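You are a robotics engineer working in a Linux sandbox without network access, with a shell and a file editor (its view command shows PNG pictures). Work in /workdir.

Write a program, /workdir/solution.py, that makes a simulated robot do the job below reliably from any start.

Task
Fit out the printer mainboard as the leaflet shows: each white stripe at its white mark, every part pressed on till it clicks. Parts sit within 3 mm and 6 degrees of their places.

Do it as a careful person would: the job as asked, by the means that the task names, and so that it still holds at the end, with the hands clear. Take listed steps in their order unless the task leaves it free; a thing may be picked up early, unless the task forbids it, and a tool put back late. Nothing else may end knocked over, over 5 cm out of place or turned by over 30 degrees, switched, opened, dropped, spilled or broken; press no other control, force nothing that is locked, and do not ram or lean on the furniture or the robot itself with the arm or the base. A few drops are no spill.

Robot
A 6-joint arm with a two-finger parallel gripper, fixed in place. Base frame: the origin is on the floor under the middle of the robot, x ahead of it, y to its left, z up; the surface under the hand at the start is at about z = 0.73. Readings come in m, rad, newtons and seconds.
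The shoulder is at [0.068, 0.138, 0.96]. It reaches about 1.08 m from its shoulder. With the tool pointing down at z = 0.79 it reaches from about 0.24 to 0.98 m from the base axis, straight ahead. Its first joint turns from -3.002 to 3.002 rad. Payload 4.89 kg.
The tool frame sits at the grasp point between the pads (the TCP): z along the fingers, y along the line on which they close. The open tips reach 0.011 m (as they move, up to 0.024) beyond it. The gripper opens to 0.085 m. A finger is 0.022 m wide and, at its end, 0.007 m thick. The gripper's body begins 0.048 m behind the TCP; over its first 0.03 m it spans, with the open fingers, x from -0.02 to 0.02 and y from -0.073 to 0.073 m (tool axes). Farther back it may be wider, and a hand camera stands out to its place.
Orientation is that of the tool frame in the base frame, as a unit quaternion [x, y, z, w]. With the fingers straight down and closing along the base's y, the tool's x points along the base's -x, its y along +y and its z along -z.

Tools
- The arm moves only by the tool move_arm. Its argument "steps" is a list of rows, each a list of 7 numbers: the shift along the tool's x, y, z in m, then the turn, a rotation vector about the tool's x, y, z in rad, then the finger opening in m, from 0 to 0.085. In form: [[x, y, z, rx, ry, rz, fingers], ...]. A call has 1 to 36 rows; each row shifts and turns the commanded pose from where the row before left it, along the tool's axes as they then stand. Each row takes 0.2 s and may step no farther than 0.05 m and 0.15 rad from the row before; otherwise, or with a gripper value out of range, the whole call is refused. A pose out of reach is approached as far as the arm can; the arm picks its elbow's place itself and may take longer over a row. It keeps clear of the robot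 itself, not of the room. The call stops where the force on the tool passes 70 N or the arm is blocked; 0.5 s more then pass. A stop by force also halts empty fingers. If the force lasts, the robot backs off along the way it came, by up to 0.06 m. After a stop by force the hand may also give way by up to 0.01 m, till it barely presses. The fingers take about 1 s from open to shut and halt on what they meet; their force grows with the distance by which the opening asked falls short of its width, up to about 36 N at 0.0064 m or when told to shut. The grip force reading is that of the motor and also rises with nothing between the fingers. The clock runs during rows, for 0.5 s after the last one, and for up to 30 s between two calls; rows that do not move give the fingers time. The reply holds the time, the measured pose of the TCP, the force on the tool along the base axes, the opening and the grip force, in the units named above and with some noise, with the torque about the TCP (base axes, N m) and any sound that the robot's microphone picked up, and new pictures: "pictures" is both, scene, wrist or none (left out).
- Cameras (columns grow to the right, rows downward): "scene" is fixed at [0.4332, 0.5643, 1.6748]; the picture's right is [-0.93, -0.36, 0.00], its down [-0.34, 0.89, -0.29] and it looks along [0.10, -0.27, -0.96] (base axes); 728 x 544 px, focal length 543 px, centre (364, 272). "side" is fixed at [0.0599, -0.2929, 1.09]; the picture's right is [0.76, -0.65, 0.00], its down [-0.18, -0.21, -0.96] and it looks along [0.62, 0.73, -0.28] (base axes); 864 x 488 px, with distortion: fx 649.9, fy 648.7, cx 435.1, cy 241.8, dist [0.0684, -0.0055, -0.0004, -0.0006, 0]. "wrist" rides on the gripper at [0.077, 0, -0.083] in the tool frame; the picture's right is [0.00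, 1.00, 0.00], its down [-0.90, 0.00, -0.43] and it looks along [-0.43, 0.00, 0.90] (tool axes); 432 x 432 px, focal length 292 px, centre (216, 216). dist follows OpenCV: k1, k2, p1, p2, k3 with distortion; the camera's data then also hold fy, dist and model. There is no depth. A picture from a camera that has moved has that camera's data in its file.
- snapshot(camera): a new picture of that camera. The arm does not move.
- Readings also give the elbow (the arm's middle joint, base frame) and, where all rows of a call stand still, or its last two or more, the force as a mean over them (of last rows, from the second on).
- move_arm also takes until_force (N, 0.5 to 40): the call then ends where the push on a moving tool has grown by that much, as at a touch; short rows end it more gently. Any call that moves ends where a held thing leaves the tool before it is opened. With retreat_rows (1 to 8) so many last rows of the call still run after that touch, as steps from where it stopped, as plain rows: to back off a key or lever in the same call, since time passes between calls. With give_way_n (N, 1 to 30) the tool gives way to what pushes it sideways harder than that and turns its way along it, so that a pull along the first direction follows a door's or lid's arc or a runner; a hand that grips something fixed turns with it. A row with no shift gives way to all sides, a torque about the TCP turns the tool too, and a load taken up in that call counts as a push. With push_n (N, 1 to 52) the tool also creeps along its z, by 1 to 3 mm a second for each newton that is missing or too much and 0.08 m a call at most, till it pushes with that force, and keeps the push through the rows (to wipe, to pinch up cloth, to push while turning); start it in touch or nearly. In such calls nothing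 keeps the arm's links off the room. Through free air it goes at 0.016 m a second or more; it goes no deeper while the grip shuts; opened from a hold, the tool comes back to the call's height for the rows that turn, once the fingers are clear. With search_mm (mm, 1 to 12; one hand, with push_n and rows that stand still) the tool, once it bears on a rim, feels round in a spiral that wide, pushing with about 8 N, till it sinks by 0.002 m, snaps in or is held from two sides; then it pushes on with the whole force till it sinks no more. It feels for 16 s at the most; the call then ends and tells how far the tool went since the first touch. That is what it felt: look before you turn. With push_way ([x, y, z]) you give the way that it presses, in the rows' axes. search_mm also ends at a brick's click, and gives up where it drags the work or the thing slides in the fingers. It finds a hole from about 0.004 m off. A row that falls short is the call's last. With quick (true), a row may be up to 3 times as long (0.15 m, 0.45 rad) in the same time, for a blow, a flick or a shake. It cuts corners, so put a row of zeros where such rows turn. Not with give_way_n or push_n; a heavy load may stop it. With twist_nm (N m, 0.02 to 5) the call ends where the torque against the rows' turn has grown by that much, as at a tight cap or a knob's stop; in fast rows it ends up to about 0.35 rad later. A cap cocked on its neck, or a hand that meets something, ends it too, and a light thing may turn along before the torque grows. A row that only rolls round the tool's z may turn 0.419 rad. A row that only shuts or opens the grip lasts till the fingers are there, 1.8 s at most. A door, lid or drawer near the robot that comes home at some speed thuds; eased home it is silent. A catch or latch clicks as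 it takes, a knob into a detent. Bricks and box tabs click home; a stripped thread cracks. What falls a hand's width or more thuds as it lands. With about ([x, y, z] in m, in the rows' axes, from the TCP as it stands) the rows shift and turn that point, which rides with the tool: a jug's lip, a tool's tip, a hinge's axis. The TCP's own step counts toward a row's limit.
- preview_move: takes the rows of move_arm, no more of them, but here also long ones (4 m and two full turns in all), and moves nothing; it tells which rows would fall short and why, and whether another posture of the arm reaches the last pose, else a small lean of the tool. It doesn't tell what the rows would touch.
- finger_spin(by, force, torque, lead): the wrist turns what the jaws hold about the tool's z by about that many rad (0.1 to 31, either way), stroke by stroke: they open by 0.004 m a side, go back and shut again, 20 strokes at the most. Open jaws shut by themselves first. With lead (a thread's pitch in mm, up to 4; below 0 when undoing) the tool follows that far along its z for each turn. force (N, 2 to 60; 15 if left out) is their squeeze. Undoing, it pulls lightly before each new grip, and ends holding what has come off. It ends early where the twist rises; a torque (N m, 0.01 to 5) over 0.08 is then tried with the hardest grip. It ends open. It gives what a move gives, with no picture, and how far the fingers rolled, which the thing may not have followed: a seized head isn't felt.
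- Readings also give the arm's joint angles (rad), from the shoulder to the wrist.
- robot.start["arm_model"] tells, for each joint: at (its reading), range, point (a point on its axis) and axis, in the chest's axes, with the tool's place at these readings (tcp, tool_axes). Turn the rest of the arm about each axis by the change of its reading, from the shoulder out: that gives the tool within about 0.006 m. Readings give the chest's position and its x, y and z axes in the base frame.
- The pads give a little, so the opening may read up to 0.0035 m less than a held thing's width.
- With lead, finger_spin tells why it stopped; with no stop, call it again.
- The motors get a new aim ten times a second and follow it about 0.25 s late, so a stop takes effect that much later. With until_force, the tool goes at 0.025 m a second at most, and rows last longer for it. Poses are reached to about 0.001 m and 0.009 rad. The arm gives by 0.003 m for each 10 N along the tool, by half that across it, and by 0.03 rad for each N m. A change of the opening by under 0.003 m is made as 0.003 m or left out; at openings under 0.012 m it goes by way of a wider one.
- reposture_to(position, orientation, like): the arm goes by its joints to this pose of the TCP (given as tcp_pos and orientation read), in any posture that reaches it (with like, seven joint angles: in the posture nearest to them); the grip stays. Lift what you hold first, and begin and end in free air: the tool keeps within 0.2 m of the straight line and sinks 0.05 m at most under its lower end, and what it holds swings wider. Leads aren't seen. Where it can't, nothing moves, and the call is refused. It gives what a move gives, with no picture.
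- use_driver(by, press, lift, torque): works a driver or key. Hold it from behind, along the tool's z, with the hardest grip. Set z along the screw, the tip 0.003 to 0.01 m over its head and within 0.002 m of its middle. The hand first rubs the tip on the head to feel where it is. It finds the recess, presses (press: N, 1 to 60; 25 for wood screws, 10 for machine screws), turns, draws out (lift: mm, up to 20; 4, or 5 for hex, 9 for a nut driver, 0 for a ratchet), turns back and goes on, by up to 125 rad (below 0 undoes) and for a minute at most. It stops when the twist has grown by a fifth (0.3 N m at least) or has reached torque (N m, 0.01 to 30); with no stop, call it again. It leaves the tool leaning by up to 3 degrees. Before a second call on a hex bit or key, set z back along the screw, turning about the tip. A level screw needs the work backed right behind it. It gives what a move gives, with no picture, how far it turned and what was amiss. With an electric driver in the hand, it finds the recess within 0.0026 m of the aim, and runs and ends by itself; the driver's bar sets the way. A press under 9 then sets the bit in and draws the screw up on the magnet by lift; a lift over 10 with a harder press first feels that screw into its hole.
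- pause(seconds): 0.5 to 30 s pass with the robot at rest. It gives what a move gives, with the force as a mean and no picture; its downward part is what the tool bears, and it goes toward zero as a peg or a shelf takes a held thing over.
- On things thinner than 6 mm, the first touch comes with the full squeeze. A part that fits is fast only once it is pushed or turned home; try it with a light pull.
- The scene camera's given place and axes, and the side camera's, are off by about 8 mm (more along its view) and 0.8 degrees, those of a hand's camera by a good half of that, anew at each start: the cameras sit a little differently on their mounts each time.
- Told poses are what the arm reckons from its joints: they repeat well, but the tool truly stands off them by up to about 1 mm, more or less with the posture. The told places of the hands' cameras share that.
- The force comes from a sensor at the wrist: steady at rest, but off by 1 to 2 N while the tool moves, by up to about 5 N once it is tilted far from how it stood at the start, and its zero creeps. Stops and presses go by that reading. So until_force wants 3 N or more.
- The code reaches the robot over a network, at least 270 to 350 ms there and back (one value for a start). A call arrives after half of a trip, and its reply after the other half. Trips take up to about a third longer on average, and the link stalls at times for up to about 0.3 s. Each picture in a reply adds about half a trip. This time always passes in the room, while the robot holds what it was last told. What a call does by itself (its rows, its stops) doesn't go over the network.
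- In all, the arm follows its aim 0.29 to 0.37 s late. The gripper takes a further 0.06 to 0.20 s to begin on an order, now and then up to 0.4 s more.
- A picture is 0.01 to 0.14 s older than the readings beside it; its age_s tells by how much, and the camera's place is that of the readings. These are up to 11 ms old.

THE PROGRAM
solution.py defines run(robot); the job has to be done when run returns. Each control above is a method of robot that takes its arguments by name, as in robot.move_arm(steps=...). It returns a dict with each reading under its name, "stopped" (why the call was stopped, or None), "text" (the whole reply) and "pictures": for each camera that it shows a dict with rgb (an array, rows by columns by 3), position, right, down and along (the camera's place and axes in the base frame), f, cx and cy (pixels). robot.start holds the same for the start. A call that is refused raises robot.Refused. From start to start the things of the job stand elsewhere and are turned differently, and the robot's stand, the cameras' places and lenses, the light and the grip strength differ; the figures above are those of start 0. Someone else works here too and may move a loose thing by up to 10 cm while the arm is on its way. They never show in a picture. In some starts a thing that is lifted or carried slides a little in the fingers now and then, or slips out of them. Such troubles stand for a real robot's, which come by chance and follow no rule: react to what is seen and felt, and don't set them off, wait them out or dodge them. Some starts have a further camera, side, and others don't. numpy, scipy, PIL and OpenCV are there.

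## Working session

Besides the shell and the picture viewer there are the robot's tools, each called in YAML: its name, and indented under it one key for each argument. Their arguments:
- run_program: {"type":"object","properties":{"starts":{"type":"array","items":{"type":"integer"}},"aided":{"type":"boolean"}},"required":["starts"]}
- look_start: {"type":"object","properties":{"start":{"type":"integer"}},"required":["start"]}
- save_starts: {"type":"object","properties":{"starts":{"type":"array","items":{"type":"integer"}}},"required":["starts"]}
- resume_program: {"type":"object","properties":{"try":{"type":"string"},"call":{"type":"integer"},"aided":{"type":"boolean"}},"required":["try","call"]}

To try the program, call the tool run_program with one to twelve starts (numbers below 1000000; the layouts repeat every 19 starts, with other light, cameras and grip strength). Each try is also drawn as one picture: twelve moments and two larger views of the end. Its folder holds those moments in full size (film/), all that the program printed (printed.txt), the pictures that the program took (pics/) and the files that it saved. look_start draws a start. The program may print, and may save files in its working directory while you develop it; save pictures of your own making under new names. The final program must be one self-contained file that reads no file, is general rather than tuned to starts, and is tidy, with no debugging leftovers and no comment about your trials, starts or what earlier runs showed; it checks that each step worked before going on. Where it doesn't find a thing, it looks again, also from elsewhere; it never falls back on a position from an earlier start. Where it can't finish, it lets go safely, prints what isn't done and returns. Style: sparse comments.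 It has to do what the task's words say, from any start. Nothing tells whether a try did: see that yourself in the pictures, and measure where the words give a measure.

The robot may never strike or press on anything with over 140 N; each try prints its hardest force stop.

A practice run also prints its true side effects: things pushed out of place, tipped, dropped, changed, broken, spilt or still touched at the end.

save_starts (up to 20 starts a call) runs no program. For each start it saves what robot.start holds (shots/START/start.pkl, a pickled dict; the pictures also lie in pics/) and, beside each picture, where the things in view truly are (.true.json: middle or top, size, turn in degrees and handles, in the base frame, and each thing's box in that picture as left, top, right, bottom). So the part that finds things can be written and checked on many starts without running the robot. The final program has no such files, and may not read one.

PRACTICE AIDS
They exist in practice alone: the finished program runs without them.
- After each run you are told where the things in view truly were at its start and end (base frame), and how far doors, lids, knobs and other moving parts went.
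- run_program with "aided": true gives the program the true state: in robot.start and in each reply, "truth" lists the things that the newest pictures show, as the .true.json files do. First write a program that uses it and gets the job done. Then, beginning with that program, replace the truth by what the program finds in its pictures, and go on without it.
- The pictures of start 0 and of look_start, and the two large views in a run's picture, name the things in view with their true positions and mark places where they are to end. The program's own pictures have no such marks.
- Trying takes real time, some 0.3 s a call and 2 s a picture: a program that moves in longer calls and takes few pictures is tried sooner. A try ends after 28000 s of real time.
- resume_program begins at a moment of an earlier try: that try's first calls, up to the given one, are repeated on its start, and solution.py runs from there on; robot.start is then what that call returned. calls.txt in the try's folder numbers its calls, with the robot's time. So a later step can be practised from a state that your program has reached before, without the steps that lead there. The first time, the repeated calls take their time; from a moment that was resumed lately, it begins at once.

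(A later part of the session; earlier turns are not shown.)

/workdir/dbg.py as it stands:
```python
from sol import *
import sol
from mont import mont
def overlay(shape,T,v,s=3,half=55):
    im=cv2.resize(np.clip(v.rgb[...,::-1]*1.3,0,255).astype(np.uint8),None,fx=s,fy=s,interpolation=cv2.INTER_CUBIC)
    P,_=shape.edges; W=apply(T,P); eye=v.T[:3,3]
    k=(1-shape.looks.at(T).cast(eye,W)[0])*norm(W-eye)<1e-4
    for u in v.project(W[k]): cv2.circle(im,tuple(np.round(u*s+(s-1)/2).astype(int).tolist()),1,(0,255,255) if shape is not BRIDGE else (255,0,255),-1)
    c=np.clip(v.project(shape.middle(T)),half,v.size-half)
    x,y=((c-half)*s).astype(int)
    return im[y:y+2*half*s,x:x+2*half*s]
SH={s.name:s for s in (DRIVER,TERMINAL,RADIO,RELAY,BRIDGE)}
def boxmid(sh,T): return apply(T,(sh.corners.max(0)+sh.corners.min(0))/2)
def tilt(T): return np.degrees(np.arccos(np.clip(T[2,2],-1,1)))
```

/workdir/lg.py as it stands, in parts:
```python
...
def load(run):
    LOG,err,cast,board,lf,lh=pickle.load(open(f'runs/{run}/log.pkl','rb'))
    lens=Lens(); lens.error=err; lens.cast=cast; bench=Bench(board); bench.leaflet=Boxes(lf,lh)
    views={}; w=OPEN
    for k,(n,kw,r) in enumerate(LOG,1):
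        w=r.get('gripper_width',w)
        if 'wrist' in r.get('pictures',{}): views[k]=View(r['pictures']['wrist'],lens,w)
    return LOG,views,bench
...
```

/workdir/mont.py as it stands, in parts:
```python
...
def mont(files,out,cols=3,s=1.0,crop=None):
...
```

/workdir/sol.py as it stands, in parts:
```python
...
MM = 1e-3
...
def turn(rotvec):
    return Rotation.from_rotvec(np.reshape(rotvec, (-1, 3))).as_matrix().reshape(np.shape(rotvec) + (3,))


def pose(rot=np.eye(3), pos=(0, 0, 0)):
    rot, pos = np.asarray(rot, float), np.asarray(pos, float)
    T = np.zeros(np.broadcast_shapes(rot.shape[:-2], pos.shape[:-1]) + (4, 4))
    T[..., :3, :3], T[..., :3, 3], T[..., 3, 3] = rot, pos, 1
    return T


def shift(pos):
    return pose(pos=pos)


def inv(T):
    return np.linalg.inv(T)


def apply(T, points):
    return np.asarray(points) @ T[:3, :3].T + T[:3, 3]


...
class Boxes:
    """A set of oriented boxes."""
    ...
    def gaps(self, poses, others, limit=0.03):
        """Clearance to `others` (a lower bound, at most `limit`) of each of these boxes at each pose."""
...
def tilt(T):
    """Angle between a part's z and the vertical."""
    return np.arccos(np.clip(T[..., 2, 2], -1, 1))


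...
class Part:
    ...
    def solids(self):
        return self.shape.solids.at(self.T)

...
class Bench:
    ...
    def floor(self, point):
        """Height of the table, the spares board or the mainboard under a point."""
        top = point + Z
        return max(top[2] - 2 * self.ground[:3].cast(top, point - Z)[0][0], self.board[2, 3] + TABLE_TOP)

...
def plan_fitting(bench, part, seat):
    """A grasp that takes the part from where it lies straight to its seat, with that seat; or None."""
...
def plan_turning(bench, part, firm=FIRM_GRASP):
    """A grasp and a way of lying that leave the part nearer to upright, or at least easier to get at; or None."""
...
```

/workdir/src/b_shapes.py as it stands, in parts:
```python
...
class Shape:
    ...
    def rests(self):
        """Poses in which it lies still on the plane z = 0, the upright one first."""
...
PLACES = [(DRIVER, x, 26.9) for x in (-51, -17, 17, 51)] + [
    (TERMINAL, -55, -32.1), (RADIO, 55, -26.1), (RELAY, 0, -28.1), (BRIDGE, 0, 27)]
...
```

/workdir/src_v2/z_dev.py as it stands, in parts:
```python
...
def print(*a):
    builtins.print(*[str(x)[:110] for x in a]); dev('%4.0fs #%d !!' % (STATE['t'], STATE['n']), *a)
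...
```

run_program:
  starts: [100,101,102,103,104,105,106,107,108,109,110,111]
  aided: false

```text
start 100: the program ran to its end; ended at 860 s after 288 calls; force stops 0; side effects: none; picture: runs/009_start100/film.png
truly, at the start (base frame, m): stepper driver middle [0.47, 0.569, 0.747], turned 14.0 degrees; stepper driver middle [0.6, 0.477, 0.747], turned 165.0 degrees; stepper driver middle [0.584, 0.596, 0.747], turned 37.0 degrees; stepper driver middle [0.643, 0.594, 0.747], turned 136.0 degrees; terminal block middle [0.467, 0.318, 0.748], turned 84.0 degrees; bed relay middle [0.67, 0.147, 0.75], turned 107.0 degrees; radio module middle [0.553, 0.162, 0.746], turned 162.0 degrees; fan bridge middle [0.679, 0.33, 0.759], turned -90.0 degrees; printer mainboard middle [0.563, 0.33, 0.747], turned -90.0 degrees; printer spares board middle [0.585, 0.33, 0.737], turned -90.0 degrees
truly, at the end (base frame, m): stepper driver middle [0.59, 0.382, 0.757], turned -90.0 degrees; stepper driver middle [0.59, 0.314, 0.757], turned -90.0 degrees; stepper driver middle [0.59, 0.348, 0.757], turned -90.0 degrees; stepper driver middle [0.59, 0.28, 0.757], turned -90.0 degrees; terminal block middle [0.531, 0.386, 0.757], turned -90.0 degrees; bed relay middle [0.535, 0.331, 0.758], turned 90.0 degrees; radio module middle [0.537, 0.276, 0.754], turned -90.0 degrees; fan bridge middle [0.59, 0.331, 0.768], turned -90.0 degrees; printer mainboard middle [0.563, 0.331, 0.747], turned -90.0 degrees; printer spares board middle [0.585, 0.33, 0.737], turned -90.0 degrees; mainboard leaflet middle [0.849, 0.226, 0.863], turned -82.0 degrees
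Looking again: stopped in row 2: the held thing left the tool; the commanded pose is now the measured one
Looking again: stopped in row 1: the held thing left the tool; the commanded pose is now the measured one
Looking again: the bed relay is not where it was seen
All parts are pressed on.

start 101: the program ran to its end; ended at 993 s after 309 calls; force stops 0; side effects: none; picture: runs/009_start101/film.png
truly, at the start (base frame, m): stepper driver middle [0.661, 0.395, 0.747], turned 177.0 degrees; stepper driver middle [0.842, 0.439, 0.747], turned -25.0 degrees; stepper driver middle [0.602, 0.458, 0.742], turned -158.0 degrees; stepper driver middle [0.8, 0.495, 0.747], turned -179.0 degrees; terminal block middle [0.681, 0.466, 0.748], turned 103.0 degrees; bed relay middle [0.747, 0.095, 0.75], turned -28.0 degrees; radio module middle [0.621, 0.049, 0.746], turned -177.0 degrees; fan bridge middle [0.746, 0.022, 0.759], turned 165.0 degrees; printer mainboard middle [0.713, 0.23, 0.747], turned -90.0 degrees; printer spares board middle [0.735, 0.23, 0.737], turned -90.0 degrees
truly, at the end (base frame, m): stepper driver middle [0.741, 0.213, 0.757], turned -90.0 degrees; stepper driver middle [0.741, 0.281, 0.757], turned -90.0 degrees; stepper driver middle [0.741, 0.247, 0.757], turned -89.0 degrees; stepper driver middle [0.741, 0.179, 0.757], turned -90.0 degrees; terminal block middle [0.682, 0.285, 0.757], turned -90.0 degrees; bed relay middle [0.686, 0.23, 0.758], turned -90.0 degrees; radio module middle [0.688, 0.175, 0.754], turned -91.0 degrees; fan bridge middle [0.741, 0.23, 0.768], turned 90.0 degrees; printer mainboard middle [0.714, 0.23, 0.747], turned -90.0 degrees; printer spares board middle [0.735, 0.23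, 0.737], turned -90.0 degrees; mainboard leaflet middle [1.008, 0.307, 0.863], turned -99.0 degrees
Looking again: stopped in row 19: the held thing left the tool; the commanded pose is now the measured one
Looking again: no room to take the stepper driver
Looking again: stopped in row 22: the held thing left the tool; the commanded pose is now the measured one
Looking again: stopped in row 12: the held thing left the tool; the commanded pose is now the measured one
All parts are pressed on.

start 102: the program ran to its end; ended at 785 s after 264 calls; force stops 0; side effects: none; picture: runs/009_start102/film.png
truly, at the start (base frame, m): stepper driver middle [0.571, 0.357, 0.747], turned -36.0 degrees; stepper driver middle [0.672, 0.369, 0.747], turned 153.0 degrees; stepper driver middle [0.553, 0.508, 0.747], turned -128.0 degrees; stepper driver middle [0.568, 0.06, 0.747], turned -138.0 degrees; terminal block middle [0.497, 0.35, 0.738], turned 60.0 degrees; bed relay middle [0.644, 0.021, 0.75], turned -79.0 degrees; radio module middle [0.657, -0.044, 0.746], turned -99.0 degrees; fan bridge middle [0.729, 0.23, 0.759], turned -90.0 degrees; printer mainboard middle [0.613, 0.23, 0.747], turned -90.0 degrees; printer spares board middle [0.635, 0.23, 0.737], turned -90.0 degrees
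truly, at the end (base frame, m): stepper driver middle [0.64, 0.247, 0.757], turned -90.0 degrees; stepper driver middle [0.64, 0.213, 0.757], turned -90.0 degrees; stepper driver middle [0.64, 0.281, 0.757], turned -90.0 degrees; stepper driver middle [0.64, 0.179, 0.757], turned -90.0 degrees; terminal block middle [0.581, 0.286, 0.757], turned -90.0 degrees; bed relay middle [0.585, 0.231, 0.758], turned -90.0 degrees; radio module middle [0.587, 0.176, 0.754], turned -90.0 degrees; fan bridge middle [0.64, 0.23, 0.768], turned -90.0 degrees; printer mainboard middle [0.613, 0.23, 0.747], turned -90.0 degrees; printer spares board middle [0.635, 0.23, 0.737], turned -90.0 degrees; mainboard leaflet middle [0.929, 0.163, 0.863], turned -93.0 degrees
Looking again: the stepper driver is not where it was seen
All parts are pressed on.

start 103: the program ran to its end; ended at 810 s after 268 calls; force stops 0; side effects: none; picture: runs/009_start103/film.png
truly, at the start (base frame, m): stepper driver middle [0.702, 0.558, 0.747], turned -36.0 degrees; stepper driver middle [0.769, 0.429, 0.747], turned -84.0 degrees; stepper driver middle [0.576, 0.516, 0.747], turned 55.0 degrees; stepper driver middle [0.57, 0.213, 0.747], turned -87.0 degrees; terminal block middle [0.621, 0.542, 0.748], turned 69.0 degrees; bed relay middle [0.765, 0.074, 0.75], turned -124.0 degrees; radio module middle [0.589, 0.008, 0.746], turned 14.0 degrees; fan bridge middle [0.779, 0.28, 0.759], turned -90.0 degrees; printer mainboard middle [0.663, 0.28, 0.747], turned -90.0 degrees; printer spares board middle [0.685, 0.28, 0.737], turned -90.0 degrees
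truly, at the end (base frame, m): stepper driver middle [0.69, 0.263, 0.757], turned -90.0 degrees; stepper driver middle [0.691, 0.331, 0.757], turned -90.0 degrees; stepper driver middle [0.69, 0.297, 0.757], turned -90.0 degrees; stepper driver middle [0.69, 0.229, 0.757], turned -90.0 degrees; terminal block middle [0.632, 0.335, 0.757], turned -90.0 degrees; bed relay middle [0.635, 0.28, 0.758], turned -90.0 degrees; radio module middle [0.637, 0.225, 0.754], turned -91.0 degrees; fan bridge middle [0.69, 0.28, 0.768], turned -90.0 degrees; printer mainboard middle [0.663, 0.28, 0.747], turned -90.0 degrees; printer spares board middle [0.685, 0.28, 0.737], turned -90.0 degrees; mainboard leaflet middle [0.969, 0.229, 0.863], turned -85.0 degrees
Looking again: the stepper driver may have been moved
Looking again: the stepper driver may have been moved
All parts are pressed on.

start 104: the program ran to its end; ended at 806 s after 264 calls; force stops 0; side effects: none; picture: runs/009_start104/film.png
truly, at the start (base frame, m): stepper driver middle [0.632, 0.551, 0.747], turned -76.0 degrees; stepper driver middle [0.745, 0.46, 0.747], turned 34.0 degrees; stepper driver middle [0.518, 0.6, 0.747], turned 14.0 degrees; stepper driver middle [0.552, 0.546, 0.747], turned -148.0 degrees; terminal block middle [0.704, 0.601, 0.748], turned 89.0 degrees; bed relay middle [0.766, 0.158, 0.747], turned -118.0 degrees; radio module middle [0.629, 0.128, 0.746], turned 89.0 degrees; fan bridge middle [0.729, 0.33, 0.759], turned -90.0 degrees; yellow bench cloth middle [0.706, -0.133, 0.749], its own corners [[0.642, -0.066, 0.739], [0.691, -0.137, 0.73], [0.679, -0.179, 0.742], [0.76, -0.062, 0.731]], 25% lying open
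truly, at the end (base frame, m): stepper driver middle [0.64, 0.279, 0.757], turned -90.0 degrees; stepper driver middle [0.641, 0.381, 0.757], turned -90.0 degrees; stepper driver middle [0.64, 0.347, 0.757], turned -90.0 degrees; stepper driver middle [0.64, 0.313, 0.757], turned -90.0 degrees; terminal block middle [0.582, 0.385, 0.757], turned -90.0 degrees; bed relay middle [0.585, 0.33, 0.759], turned -91.0 degrees; radio module middle [0.587, 0.275, 0.754], turned -90.0 degrees; fan bridge middle [0.64, 0.33, 0.768], turned -90.0 degrees; printer mainboard middle [0.613, 0.33, 0.747], turned -90.0 degrees; printer spares board middle [0.635, 0.33, 0.737], turned -90.0 degrees; mainboard leaflet middle [0.925, 0.403, 0.863], turned -91.0 degrees
Looking again: the stepper driver may have been moved
All parts are pressed on.

start 105: the program ran to its end; ended at 924 s after 301 calls; force stops 0; side effects: none; picture: runs/009_start105/film.png
truly, at the start (base frame, m): stepper driver middle [0.474, 0.327, 0.747], turned -41.0 degrees; stepper driver middle [0.681, 0.382, 0.747], turned 48.0 degrees; stepper driver middle [0.527, 0.426, 0.747], turned -58.0 degrees; stepper driver middle [0.573, 0.445, 0.747], turned 63.0 degrees; terminal block middle [0.458, 0.437, 0.746], turned -13.0 degrees; bed relay middle [0.659, 0.005, 0.75], turned 129.0 degrees; radio module middle [0.569, 0.03, 0.746], turned -151.0 degrees; fan bridge middle [0.689, 0.245, 0.759], turned 76.0 degrees; printer mainboard middle [0.563, 0.18, 0.747], turned -90.0 degrees; printer spares board middle [0.585, 0.18, 0.737], turned -90.0 degrees; mainboard leaflet middle [0.87, 0.101, 0.863], turned -85.0 degrees
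truly, at the end (base frame, m): stepper driver middle [0.59, 0.129, 0.757], turned -90.0 degrees; stepper driver middle [0.59, 0.231, 0.757], turned -90.0 degrees; stepper driver middle [0.59, 0.163, 0.757], turned -90.0 degrees; stepper driver middle [0.59, 0.197, 0.757], turned -90.0 degrees; terminal block middle [0.531, 0.235, 0.757], turned -90.0 degrees; bed relay middle [0.535, 0.18, 0.759], turned 90.0 degrees; radio module middle [0.537, 0.125, 0.754], turned -90.0 degrees; fan bridge middle [0.59, 0.18, 0.768], turned 90.0 degrees; printer mainboard middle [0.563, 0.18, 0.747], turned -90.0 degrees; printer spares board middle [0.585, 0.18, 0.737], turned -90.0 degrees; mainboard leaflet middle [0.87, 0.101, 0.863], turned -85.0 degrees
Looking again: the stepper driver may have been moved
Looking again: stopped in row 8: the held thing left the tool; the commanded pose is now the measured one
Looking again: stopped in row 3: the held thing left the tool; the commanded pose is now the measured one
Looking again: stopped in row 6: the held thing left the tool; the commanded pose is now the measured one
All parts are pressed on.

start 106: the program ran to its end; ended at 743 s after 259 calls; force stops 0; side effects: none; picture: runs/009_start106/film.png
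truly, at the start (base frame, m): stepper driver middle [0.483, 0.607, 0.747], turned 150.0 degrees; stepper driver middle [0.682, 0.502, 0.747], turned -25.0 degrees; stepper driver middle [0.527, 0.454, 0.747], turned -58.0 degrees; stepper driver middle [0.561, 0.189, 0.747], turned 135.0 degrees; terminal block middle [0.492, 0.496, 0.748], turned 149.0 degrees; bed relay middle [0.651, 0.133, 0.75], turned 164.0 degrees; radio module middle [0.46, 0.371, 0.744], turned 177.0 degrees; fan bridge middle [0.679, 0.33, 0.759], turned -90.0 degrees
truly, at the end (base frame, m): stepper driver middle [0.59, 0.347, 0.757], turned -90.0 degrees; stepper driver middle [0.59, 0.381, 0.757], turned -90.0 degrees; stepper driver middle [0.591, 0.313, 0.757], turned -90.0 degrees; stepper driver middle [0.591, 0.279, 0.757], turned -90.0 degrees; terminal block middle [0.531, 0.385, 0.757], turned -90.0 degrees; bed relay middle [0.535, 0.33, 0.758], turned 90.0 degrees; radio module middle [0.538, 0.275, 0.754], turned -90.0 degrees; fan bridge middle [0.59, 0.33, 0.768], turned -90.0 degrees; printer mainboard middle [0.563, 0.33, 0.747], turned -90.0 degrees; printer spares board middle [0.585, 0.33, 0.737], turned -90.0 degrees; mainboard leaflet middle [0.874, 0.376, 0.863], turned -91.0 degrees
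Looking again: the stepper driver is not where it was seen
All parts are pressed on.

start 107: the program ran to its end; ended at 874 s after 291 calls; force stops 0; side effects: none; picture: runs/009_start107/film.png
truly, at the start (base frame, m): stepper driver middle [0.521, 0.529, 0.747], turned -104.0 degrees; stepper driver middle [0.699, 0.427, 0.747], turned 4.0 degrees; stepper driver middle [0.471, 0.542, 0.747], turned -163.0 degrees; stepper driver middle [0.448, 0.259, 0.74], turned 178.0 degrees; terminal block middle [0.644, 0.555, 0.748], turned 58.0 degrees; bed relay middle [0.648, 0.408, 0.75], turned 44.0 degrees; radio module middle [0.545, 0.086, 0.746], turned -34.0 degrees; fan bridge middle [0.679, 0.28, 0.759], turned -90.0 degrees; printer mainboard middle [0.563, 0.28, 0.747], turned -90.0 degrees; printer spares board middle [0.585, 0.28, 0.737], turned -90.0 degrees
truly, at the end (base frame, m): stepper driver middle [0.59, 0.298, 0.757], turned -90.0 degrees; stepper driver middle [0.59, 0.332, 0.757], turned -89.0 degrees; stepper driver middle [0.59, 0.264, 0.757], turned -90.0 degrees; stepper driver middle [0.59, 0.23, 0.757], turned -90.0 degrees; terminal block middle [0.531, 0.336, 0.757], turned -90.0 degrees; bed relay middle [0.535, 0.281, 0.759], turned 90.0 degrees; radio module middle [0.537, 0.226, 0.754], turned -90.0 degrees; fan bridge middle [0.59, 0.281, 0.768], turned -90.0 degrees; printer mainboard middle [0.563, 0.281, 0.747], turned -90.0 degrees; printer spares board middle [0.585, 0.28, 0.737], turned -90.0 degrees; mainboard leaflet middle [0.828, 0.233, 0.863], turned -88.0 degrees
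Looking again: the stepper driver may have been moved
Looking again: the stepper driver may have been moved
All parts are pressed on.

start 108: the program ran to its end; ended at 960 s after 307 calls; force stops 0; side effects: none; picture: runs/009_start108/film.png
truly, at the start (base frame, m): stepper driver middle [0.595, 0.392, 0.74], turned 123.0 degrees; stepper driver middle [0.819, 0.518, 0.747], turned -125.0 degrees; stepper driver middle [0.66, 0.459, 0.747], turned 21.0 degrees; stepper driver middle [0.629, 0.537, 0.747], turned 12.0 degrees; terminal block middle [0.733, 0.452, 0.748], turned 9.0 degrees; bed relay middle [0.848, 0.16, 0.75], turned 116.0 degrees; radio module middle [0.616, 0.147, 0.746], turned 150.0 degrees; fan bridge middle [0.829, 0.33, 0.759], turned -90.0 degrees
truly, at the end (base frame, m): stepper driver middle [0.741, 0.279, 0.757], turned -90.0 degrees; stepper driver middle [0.741, 0.313, 0.757], turned -90.0 degrees; stepper driver middle [0.741, 0.381, 0.757], turned -90.0 degrees; stepper driver middle [0.741, 0.347, 0.757], turned -90.0 degrees; terminal block middle [0.682, 0.385, 0.757], turned -90.0 degrees; bed relay middle [0.686, 0.33, 0.758], turned 90.0 degrees; radio module middle [0.688, 0.275, 0.754], turned -90.0 degrees; fan bridge middle [0.741, 0.33, 0.768], turned -90.0 degrees; printer mainboard middle [0.714, 0.33, 0.747], turned -90.0 degrees; printer spares board middle [0.735, 0.33, 0.737], turned -90.0 degrees; mainboard leaflet middle [1.036, 0.293, 0.863], turned -87.0 degrees
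Looking again: stopped in row 4: the held thing left the tool; the commanded pose is now the measured one
Looking again: stopped in row 12: the held thing left the tool; the commanded pose is now the measured one
Looking again: the stepper driver may have been moved
All parts are pressed on.

start 109: the program ran to its end; ended at 1293 s after 429 calls; force stops 0; side effects: none; picture: runs/009_start109/film.png
truly, at the start (base frame, m): stepper driver middle [0.677, 0.568, 0.747], turned -76.0 degrees; stepper driver middle [0.789, 0.525, 0.747], turned 116.0 degrees; stepper driver middle [0.673, 0.47, 0.747], turned -8.0 degrees; stepper driver middle [0.839, 0.595, 0.747], turned -36.0 degrees; terminal block middle [0.596, 0.542, 0.738], turned -108.0 degrees; bed relay middle [0.838, 0.131, 0.75], turned 16.0 degrees; radio module middle [0.689, 0.146, 0.746], turned 149.0 degrees; fan bridge middle [0.853, 0.366, 0.759], turned 95.0 degrees; printer mainboard middle [0.713, 0.33, 0.747], turned -90.0 degrees
truly, at the end (base frame, m): stepper driver middle [0.741, 0.347, 0.757], turned -90.0 degrees; stepper driver middle [0.741, 0.279, 0.757], turned -90.0 degrees; stepper driver middle [0.741, 0.381, 0.757], turned -90.0 degrees; stepper driver middle [0.741, 0.313, 0.757], turned -91.0 degrees; terminal block middle [0.682, 0.386, 0.757], turned -90.0 degrees; bed relay middle [0.686, 0.331, 0.758], turned 90.0 degrees; radio module middle [0.688, 0.276, 0.754], turned -90.0 degrees; fan bridge middle [0.741, 0.33, 0.768], turned 90.0 degrees; printer mainboard middle [0.714, 0.33, 0.747], turned -90.0 degrees; printer spares board middle [0.735, 0.33, 0.737], turned -90.0 degrees; mainboard leaflet middle [1.024, 0.342,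 0.863], turned -91.0 degrees
Looking again: stopped in row 20: the held thing left the tool; the commanded pose is now the measured one
Looking again: the stepper driver is not where it was seen
Looking again: the stepper driver may have been moved
Looking again: stopped in row 24: the held thing left the tool; the commanded pose is now the measured one
Looking again: stopped in row 19: the held thing left the tool; the commanded pose is now the measured one
Looking again: stopped in row 2: the held thing left the tool; the commanded pose is now the measured one
Looking again: stopped in row 2: the held thing left the tool; the commanded pose is now the measured one
All parts are pressed on.

start 110: the program ran to its end; ended at 752 s after 254 calls; force stops 0; side effects: none; picture: runs/009_start110/film.png
truly, at the start (base frame, m): stepper driver middle [0.563, 0.509, 0.747], turned -14.0 degrees; stepper driver middle [0.643, 0.401, 0.747], turned 92.0 degrees; stepper driver middle [0.707, 0.521, 0.742], turned 90.0 degrees; stepper driver middle [0.589, 0.418, 0.747], turned -142.0 degrees; terminal block middle [0.594, 0.458, 0.748], turned -178.0 degrees; bed relay middle [0.66, 0.077, 0.75], turned -86.0 degrees; radio module middle [0.547, -0.033, 0.746], turned -32.0 degrees; fan bridge middle [0.729, 0.23, 0.759], turned -90.0 degrees; printer mainboard middle [0.613, 0.23, 0.747], turned -90.0 degrees; printer spares board middle [0.635, 0.23, 0.737], turned -90.0 degrees
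truly, at the end (base frame, m): stepper driver middle [0.64, 0.213, 0.757], turned -90.0 degrees; stepper driver middle [0.641, 0.281, 0.757], turned -90.0 degrees; stepper driver middle [0.64, 0.179, 0.757], turned -91.0 degrees; stepper driver middle [0.641, 0.247, 0.757], turned -90.0 degrees; terminal block middle [0.582, 0.285, 0.757], turned -90.0 degrees; bed relay middle [0.585, 0.23, 0.758], turned -90.0 degrees; radio module middle [0.587, 0.175, 0.754], turned -90.0 degrees; fan bridge middle [0.64, 0.23, 0.768], turned -90.0 degrees; printer mainboard middle [0.613, 0.23, 0.747], turned -90.0 degrees; printer spares board middle [0.635, 0.23, 0.737], turned -90.0 degrees; mainboard leaflet middle [0.912, 0.289, 0.863], turned -94.0 degrees
All parts are pressed on.

start 111: the program ran to its end; ended at 1002 s after 329 calls; force stops 0; side effects: none; picture: runs/009_start111/film.png
truly, at the start (base frame, m): stepper driver middle [0.535, 0.41, 0.747], turned -20.0 degrees; stepper driver middle [0.765, 0.145, 0.742], turned 0.0 degrees; stepper driver middle [0.524, 0.579, 0.74], turned 101.0 degrees; stepper driver middle [0.543, 0.119, 0.747], turned -4.0 degrees; terminal block middle [0.569, 0.583, 0.738], turned -156.0 degrees; bed relay middle [0.646, 0.141, 0.75], turned -168.0 degrees; radio module middle [0.55, 0.006, 0.746], turned -117.0 degrees; fan bridge middle [0.774, 0.296, 0.747], turned -90.0 degrees; printer mainboard middle [0.613, 0.28, 0.747], turned -90.0 degrees; printer spares board middle [0.635, 0.28, 0.737], turned -90.0 degrees
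truly, at the end (base frame, m): stepper driver middle [0.64, 0.297, 0.757], turned -90.0 degrees; stepper driver middle [0.64, 0.263, 0.757], turned -90.0 degrees; stepper driver middle [0.64, 0.229, 0.757], turned -90.0 degrees; stepper driver middle [0.64, 0.331, 0.757], turned -90.0 degrees; terminal block middle [0.581, 0.336, 0.757], turned -91.0 degrees; bed relay middle [0.585, 0.281, 0.758], turned -90.0 degrees; radio module middle [0.587, 0.226, 0.754], turned -90.0 degrees; fan bridge middle [0.64, 0.28, 0.768], turned 90.0 degrees; printer mainboard middle [0.613, 0.281, 0.747], turned -90.0 degrees; printer spares board middle [0.635, 0.28, 0.737], turned -90.0 degrees; mainboard leaflet middle [0.903, 0.311, 0.863], turned -92.0 degrees
Looking again: the stepper driver is not where it was seen
All parts are pressed on.
```

View /workdir/runs/009_start101/film.png

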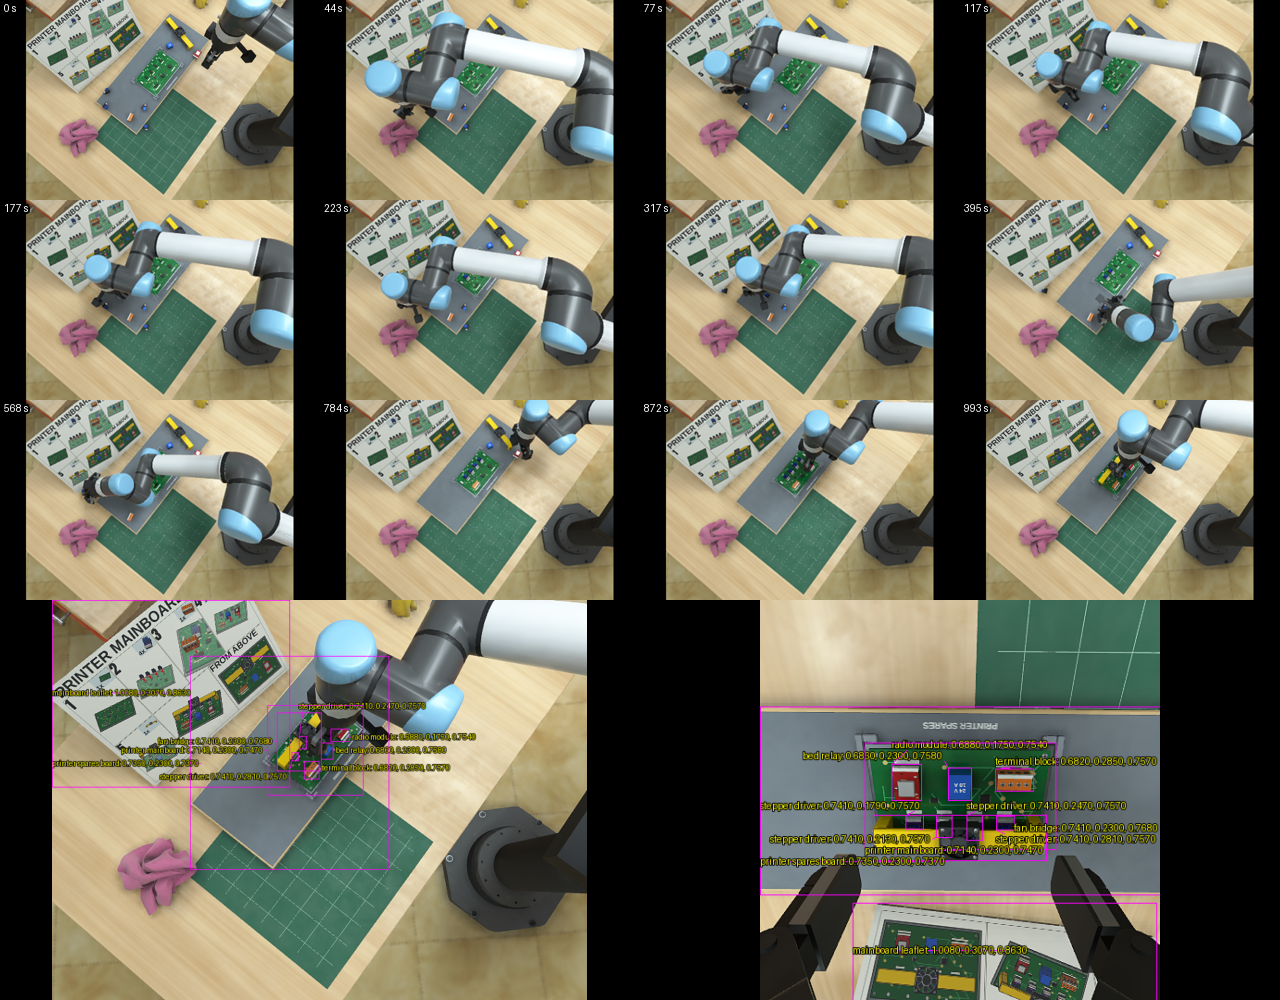

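```bash
cd /workdir && cp solution.py final_v1.py && ls runs/009_start101 && head -c 1500 runs/009_start101/calls.txt && ls runs/009_start101/pics | head -5 && grep -c . runs/009_start101/calls.txt; grep -il "snap\|thud" runs/009_start101/*.txt
```

```text
calls.txt
film
film.png
pics
printed.txt
solution.py
1 1.9 s move_arm
2 7.6 s move_arm
3 11.5 s move_arm
4 16.7 s move_arm
5 19.9 s move_arm
6 24.9 s move_arm
7 30.8 s move_arm
8 33.1 s move_arm
9 36.1 s move_arm
10 40.5 s move_arm
11 44.3 s move_arm
12 47.9 s move_arm
13 51.5 s move_arm
14 55.3 s move_arm
15 60.0 s move_arm
16 63.7 s move_arm
17 68.3 s move_arm
18 77.1 s move_arm
19 81.0 s move_arm
20 83.5 s move_arm
21 85.5 s move_arm
22 87.1 s move_arm
23 88.8 s move_arm
24 90.4 s move_arm
25 96.0 s move_arm
26 98.6 s move_arm
27 101.5 s move_arm
28 104.5 s move_arm
29 106.2 s move_arm
30 108.1 s move_arm
31 109.7 s move_arm
32 112.4 s move_arm
33 117.1 s move_arm
34 127.5 s move_arm
35 131.2 s move_arm
36 133.7 s move_arm
37 135.8 s move_arm
38 137.5 s move_arm
39 139.3 s move_arm
40 140.8 s move_arm
41 147.4 s move_arm
42 150.1 s move_arm
43 152.9 s move_arm
44 156.1 s move_arm
45 157.7 s move_arm
46 159.3 s move_arm
47 160.8 s move_arm
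48 164.5 s move_arm
49 169.2 s move_arm
50 177.1 s move_arm
51 181.0 s move_arm
52 183.4 s move_arm
53 185.5 s move_arm
54 187.2 s move_arm
55 189.0 s move_arm
56 190.5 s move_arm
57 194.0 s move_arm
58 197.1 s move_arm
59 200.2 s move_arm
60 203.6 s move_arm
61 206.8 s move_arm
62 209.0 s move_arm
63 211.1 s move_arm
64 212.9 s move_arm
65 214.4 s move_arm
66 216.5 s move_arm
67 219.2 s move_arm
68 223.2 s move_arm
69 227.8 s move_arm
70 238.4 s move_arm
71 242.0 s move_arm
72 244.5 s move_arm
73 246.6 s move_arm
74 248.2 s move_arm
75 249.8 s move_arm
76 251.5 s move_arm
77 256.7 s move_a000_scene.json
000_scene.png
000_side.json
000_side.png
000_wrist.json
309
```

```bash
cd /workdir && ls runs/009_start101/pics | grep wrist.png | tr '\n' ' ' | sed 's/_wrist.png//g'; echo; cat runs/009_start101/pics/020_wrist.json; cat runs/009_start101/printed.txt; cat mont.py; sed -n '95,185p' runs/009_start101/calls.txt | awk '{printf "%s:%s ",$1,$2}'
```

```text
000 001 002 004 005 007 008 010 012 013 015 016 018 019 021 022 024 025 029 047 048 052 068 070 073 076 081 091 092 093 095 098 107 108 110 111 114 128 130 132 136 140 149 150 151 153 156 170 171 174 177 181 190 191 192 193 194 196 197 198 199 200 201 203 204 206 220 222 224 238 239 241 245 249 257 258 259 261 263 266 271 272 274 275 283 284 285 288 291 296 297 298 299 302 305 309 317 319 320 321 323 326 330 339 340 341 342 344 347 351 360 361 
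Looking again: stopped in row 19: the held thing left the tool; the commanded pose is now the measured one
Looking again: no room to take the stepper driver
Looking again: stopped in row 22: the held thing left the tool; the commanded pose is now the measured one
Looking again: stopped in row 12: the held thing left the tool; the commanded pose is now the measured one
All parts are pressed on.
import sys,cv2,numpy as np
def mont(files,out,cols=3,s=1.0,crop=None):
    ims=[cv2.imread(f) if isinstance(f,str) else f for f in files]
    if crop: ims=[i[crop[1]:crop[3],crop[0]:crop[2]] for i in ims]
    ims=[cv2.resize(i,None,fx=s,fy=s,interpolation=cv2.INTER_CUBIC) for i in ims]
    h=max(i.shape[0] for i in ims);w=max(i.shape[1] for i in ims)
    rows=(len(ims)+cols-1)//cols
    M=np.zeros((rows*h,cols*w,3),np.uint8)
    for k,i in enumerate(ims): M[k//cols*h:k//cols*h+i.shape[0],k%cols*w:k%cols*w+i.shape[1]]=i
    cv2.imwrite(out,M)
if __name__=='__main__':
    mont(sys.argv[4:],sys.argv[1],int(sys.argv[2]),float(sys.argv[3]))
95:312.3 96:313.8 97:317.2 98:321.9 99:330.3 100:334.0 101:336.4 102:338.5 103:340.2 104:342.3 105:343.7 106:347.3 107:350.3 108:353.5 109:356.6 110:359.9 111:361.9 112:363.4 113:365.2 114:366.7 115:368.8 116:371.5 117:375.1 118:379.7 119:395.1 120:398.8 121:401.3 122:403.3 123:405.2 124:407.1 125:408.7 126:414.9 127:417.6 128:420.5 129:423.2 130:424.9 131:426.8 132:428.3 133:431.8 134:436.4 135:444.5 136:448.4 137:450.9 138:453.0 139:454.8 140:456.6 141:458.1 142:461.6 143:464.6 144:467.8 145:471.1 146:474.3 147:476.4 148:478.5 149:480.4 150:481.8 151:483.9 152:487.0 153:491.0 154:494.9 155:498.2 156:501.4 157:505.0 158:510.0 159:516.2 160:518.2 161:537.4 162:543.6 163:545.7 164:564.5 165:568.1 166:570.6 167:572.7 168:574.4 169:576.0 170:577.8 171:583.1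 172:585.8 173:588.6 174:591.6 175:593.3 176:595.0 177:596.4 178:599.8 179:604.4 180:615.4 181:619.0 182:621.5 183:623.5 184:625.2 185:627.1 cat: runs/009_start101/pics/020_wrist.json: No such file or directory
```

```bash
cd /workdir && python3 - <<'E'
from mont import mont
import cv2
ims=[]
for k in (190,191,192,193,194,196,197,198,199,200,201,203):
    im=cv2.imread(f'runs/009_start101/pics/{k:03d}_wrist.png'); cv2.putText(im,str(k),(5,20),0,0.7,(0,0,255),2); ims.append(im)
mont(ims,'m.png',4,0.85)
E
```

```text
(no output)
```

View /workdir/m.png

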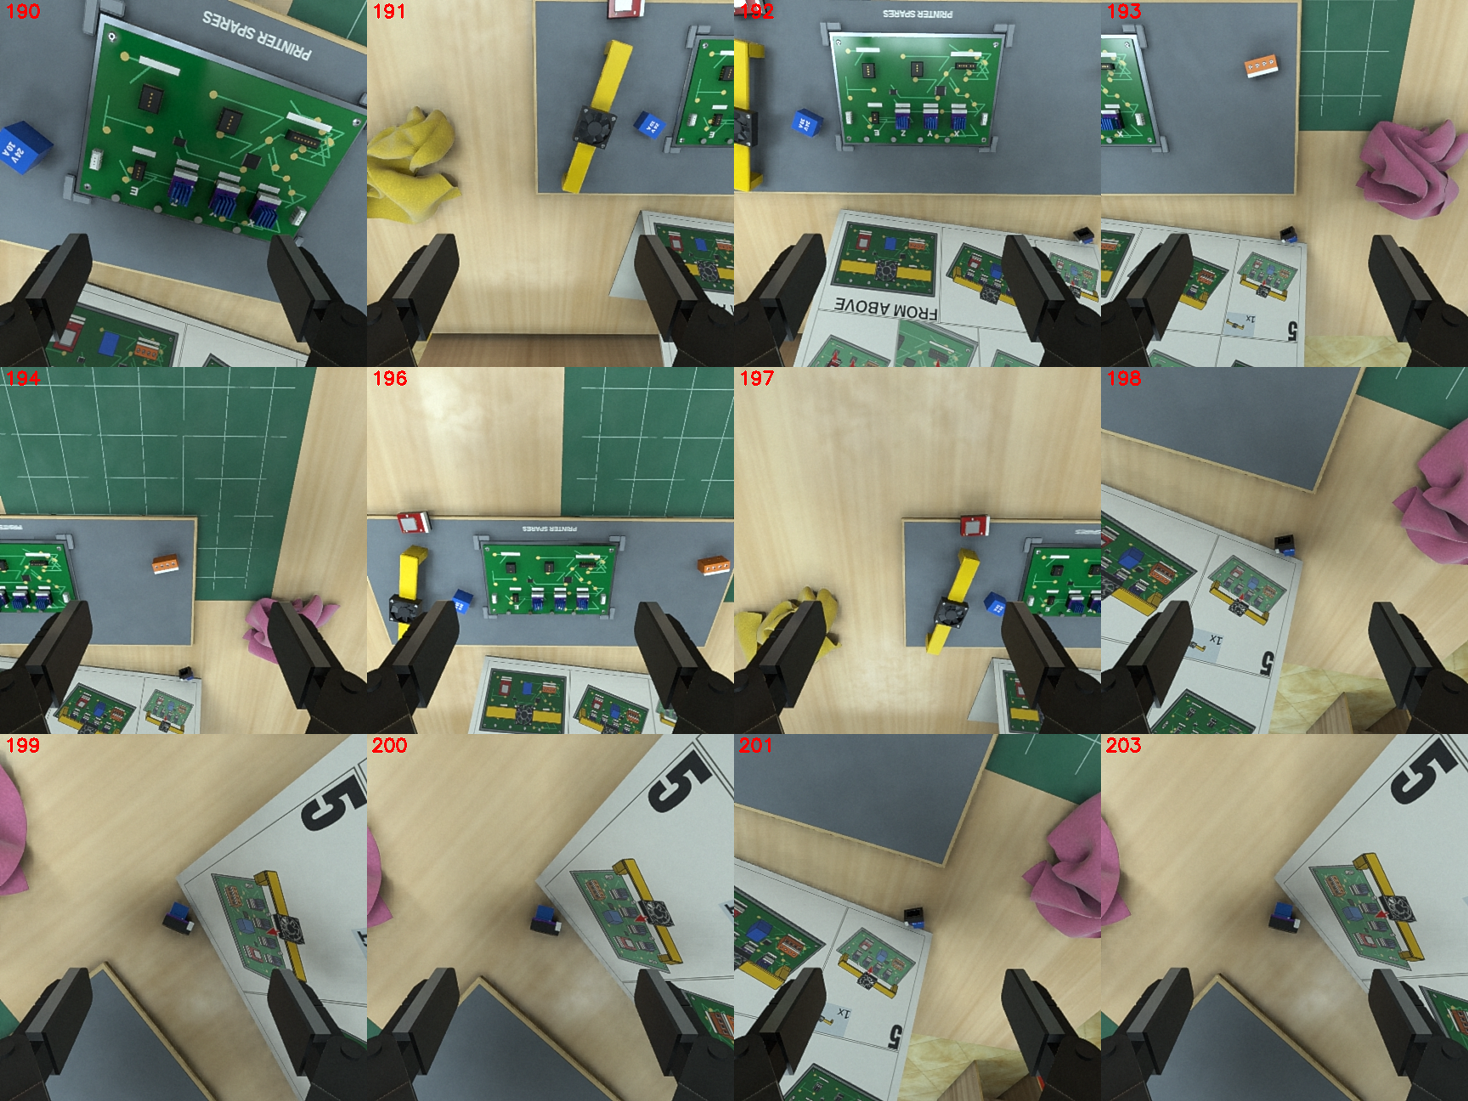

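```bash
cd /workdir && cat > t_mc.py <<'E'
from lg import *
import sys,time
from multiprocessing import Pool
RUNS=['008_start14','008_start16','008_start20','008_start27','008_start32','008_start3']
B={}
for r in RUNS:
    _,err,cast,board,lf,lh=pickle.load(open(f'runs/{r}/log.pkl','rb')); B[r]=(board,lf,lh)
def sample(seed):
    rng=np.random.default_rng(seed); r=RUNS[seed%len(RUNS)]; board,lf,lh=B[r]
    bench=Bench(board); bench.leaflet=Boxes(lf,lh)
    k=rng.choice([0,1,2,3,3,3,4,5,6,7]); shape,x,y=PLACES[k]
    bench.fitted=[Part(s,board@shift((a*MM,b*MM,0))) for s,a,b in PLACES[:k]]
    seat=board@shift((x*MM,y*MM,0))
    while True:
        p=apply(board,(rng.uniform(-.32,.32),rng.uniform(-.14,.21),0)); rest=shape.rests[rng.integers(len(shape.rests))]
        T=shift((*p[:2],bench.floor(p)))@pose(turn(rng.uniform(0,7)*Z))@rest
        if shape.solids.gaps(T,bench.ground+bench.mounted+bench.leaflet).min()>-0.1*MM:
            c=apply(T,shape.corners); foot=c[c[:,2]<c[:,2].min()+1e-4]
            if all(abs(bench.floor(q)-q[2])<5e-4 for q in foot): break
    part=Part(shape,T); part.sure=True; bench.sightings=[part]; bench.loose=[part]
    return r,bench,part,seat
def one(seed):
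    r,bench,part,seat=sample(seed); t=time.process_time()
    ok='fit' if plan_fitting(bench,part,seat) else 'turn' if plan_turning(bench,part,0.8) else 'NONE'
    loc=apply(inv(bench.board),part.middle)*1e3
    zone={0:'main',-8:'spares',-17:'table'}[round((bench.floor(part.middle)-bench.board[2,3])*1e3)]
    return seed,r,part.shape.name[:3],zone,ok,loc.astype(int),int(tilt(part.T)),int(1e3*part.shape.solids.gaps(part.T,bench.leaflet,0.2).min()),round(time.process_time()-t,1)
if __name__=='__main__':
    R=[]
    for x in Pool(2).imap(one,range(int(sys.argv[1]),int(sys.argv[2]))):
        R.append(x); pickle.dump(R,open('mc.pkl','wb'))
E
(nohup nice python3 t_mc.py 0 600 > mc.out 2>&1 &) ; sleep 45; cat mc.out; python3 -c "
import pickle;R=pickle.load(open('/workdir/mc.pkl','rb'));print(len(R),R[:3])"; nproc
```

```text
19 [(0, '008_start14', 'bed', 'table', 'turn', array([-147, -125,   -4]), 89, 200, 4.3), (1, '008_start16', 'ste', 'spares', 'turn', array([-120,    8,    4]), 89, 173, 3.9), (2, '008_start20', 'bed', 'spares', 'turn', array([ 64, 114,   3]), 180, 47, 4.5)]
2
```

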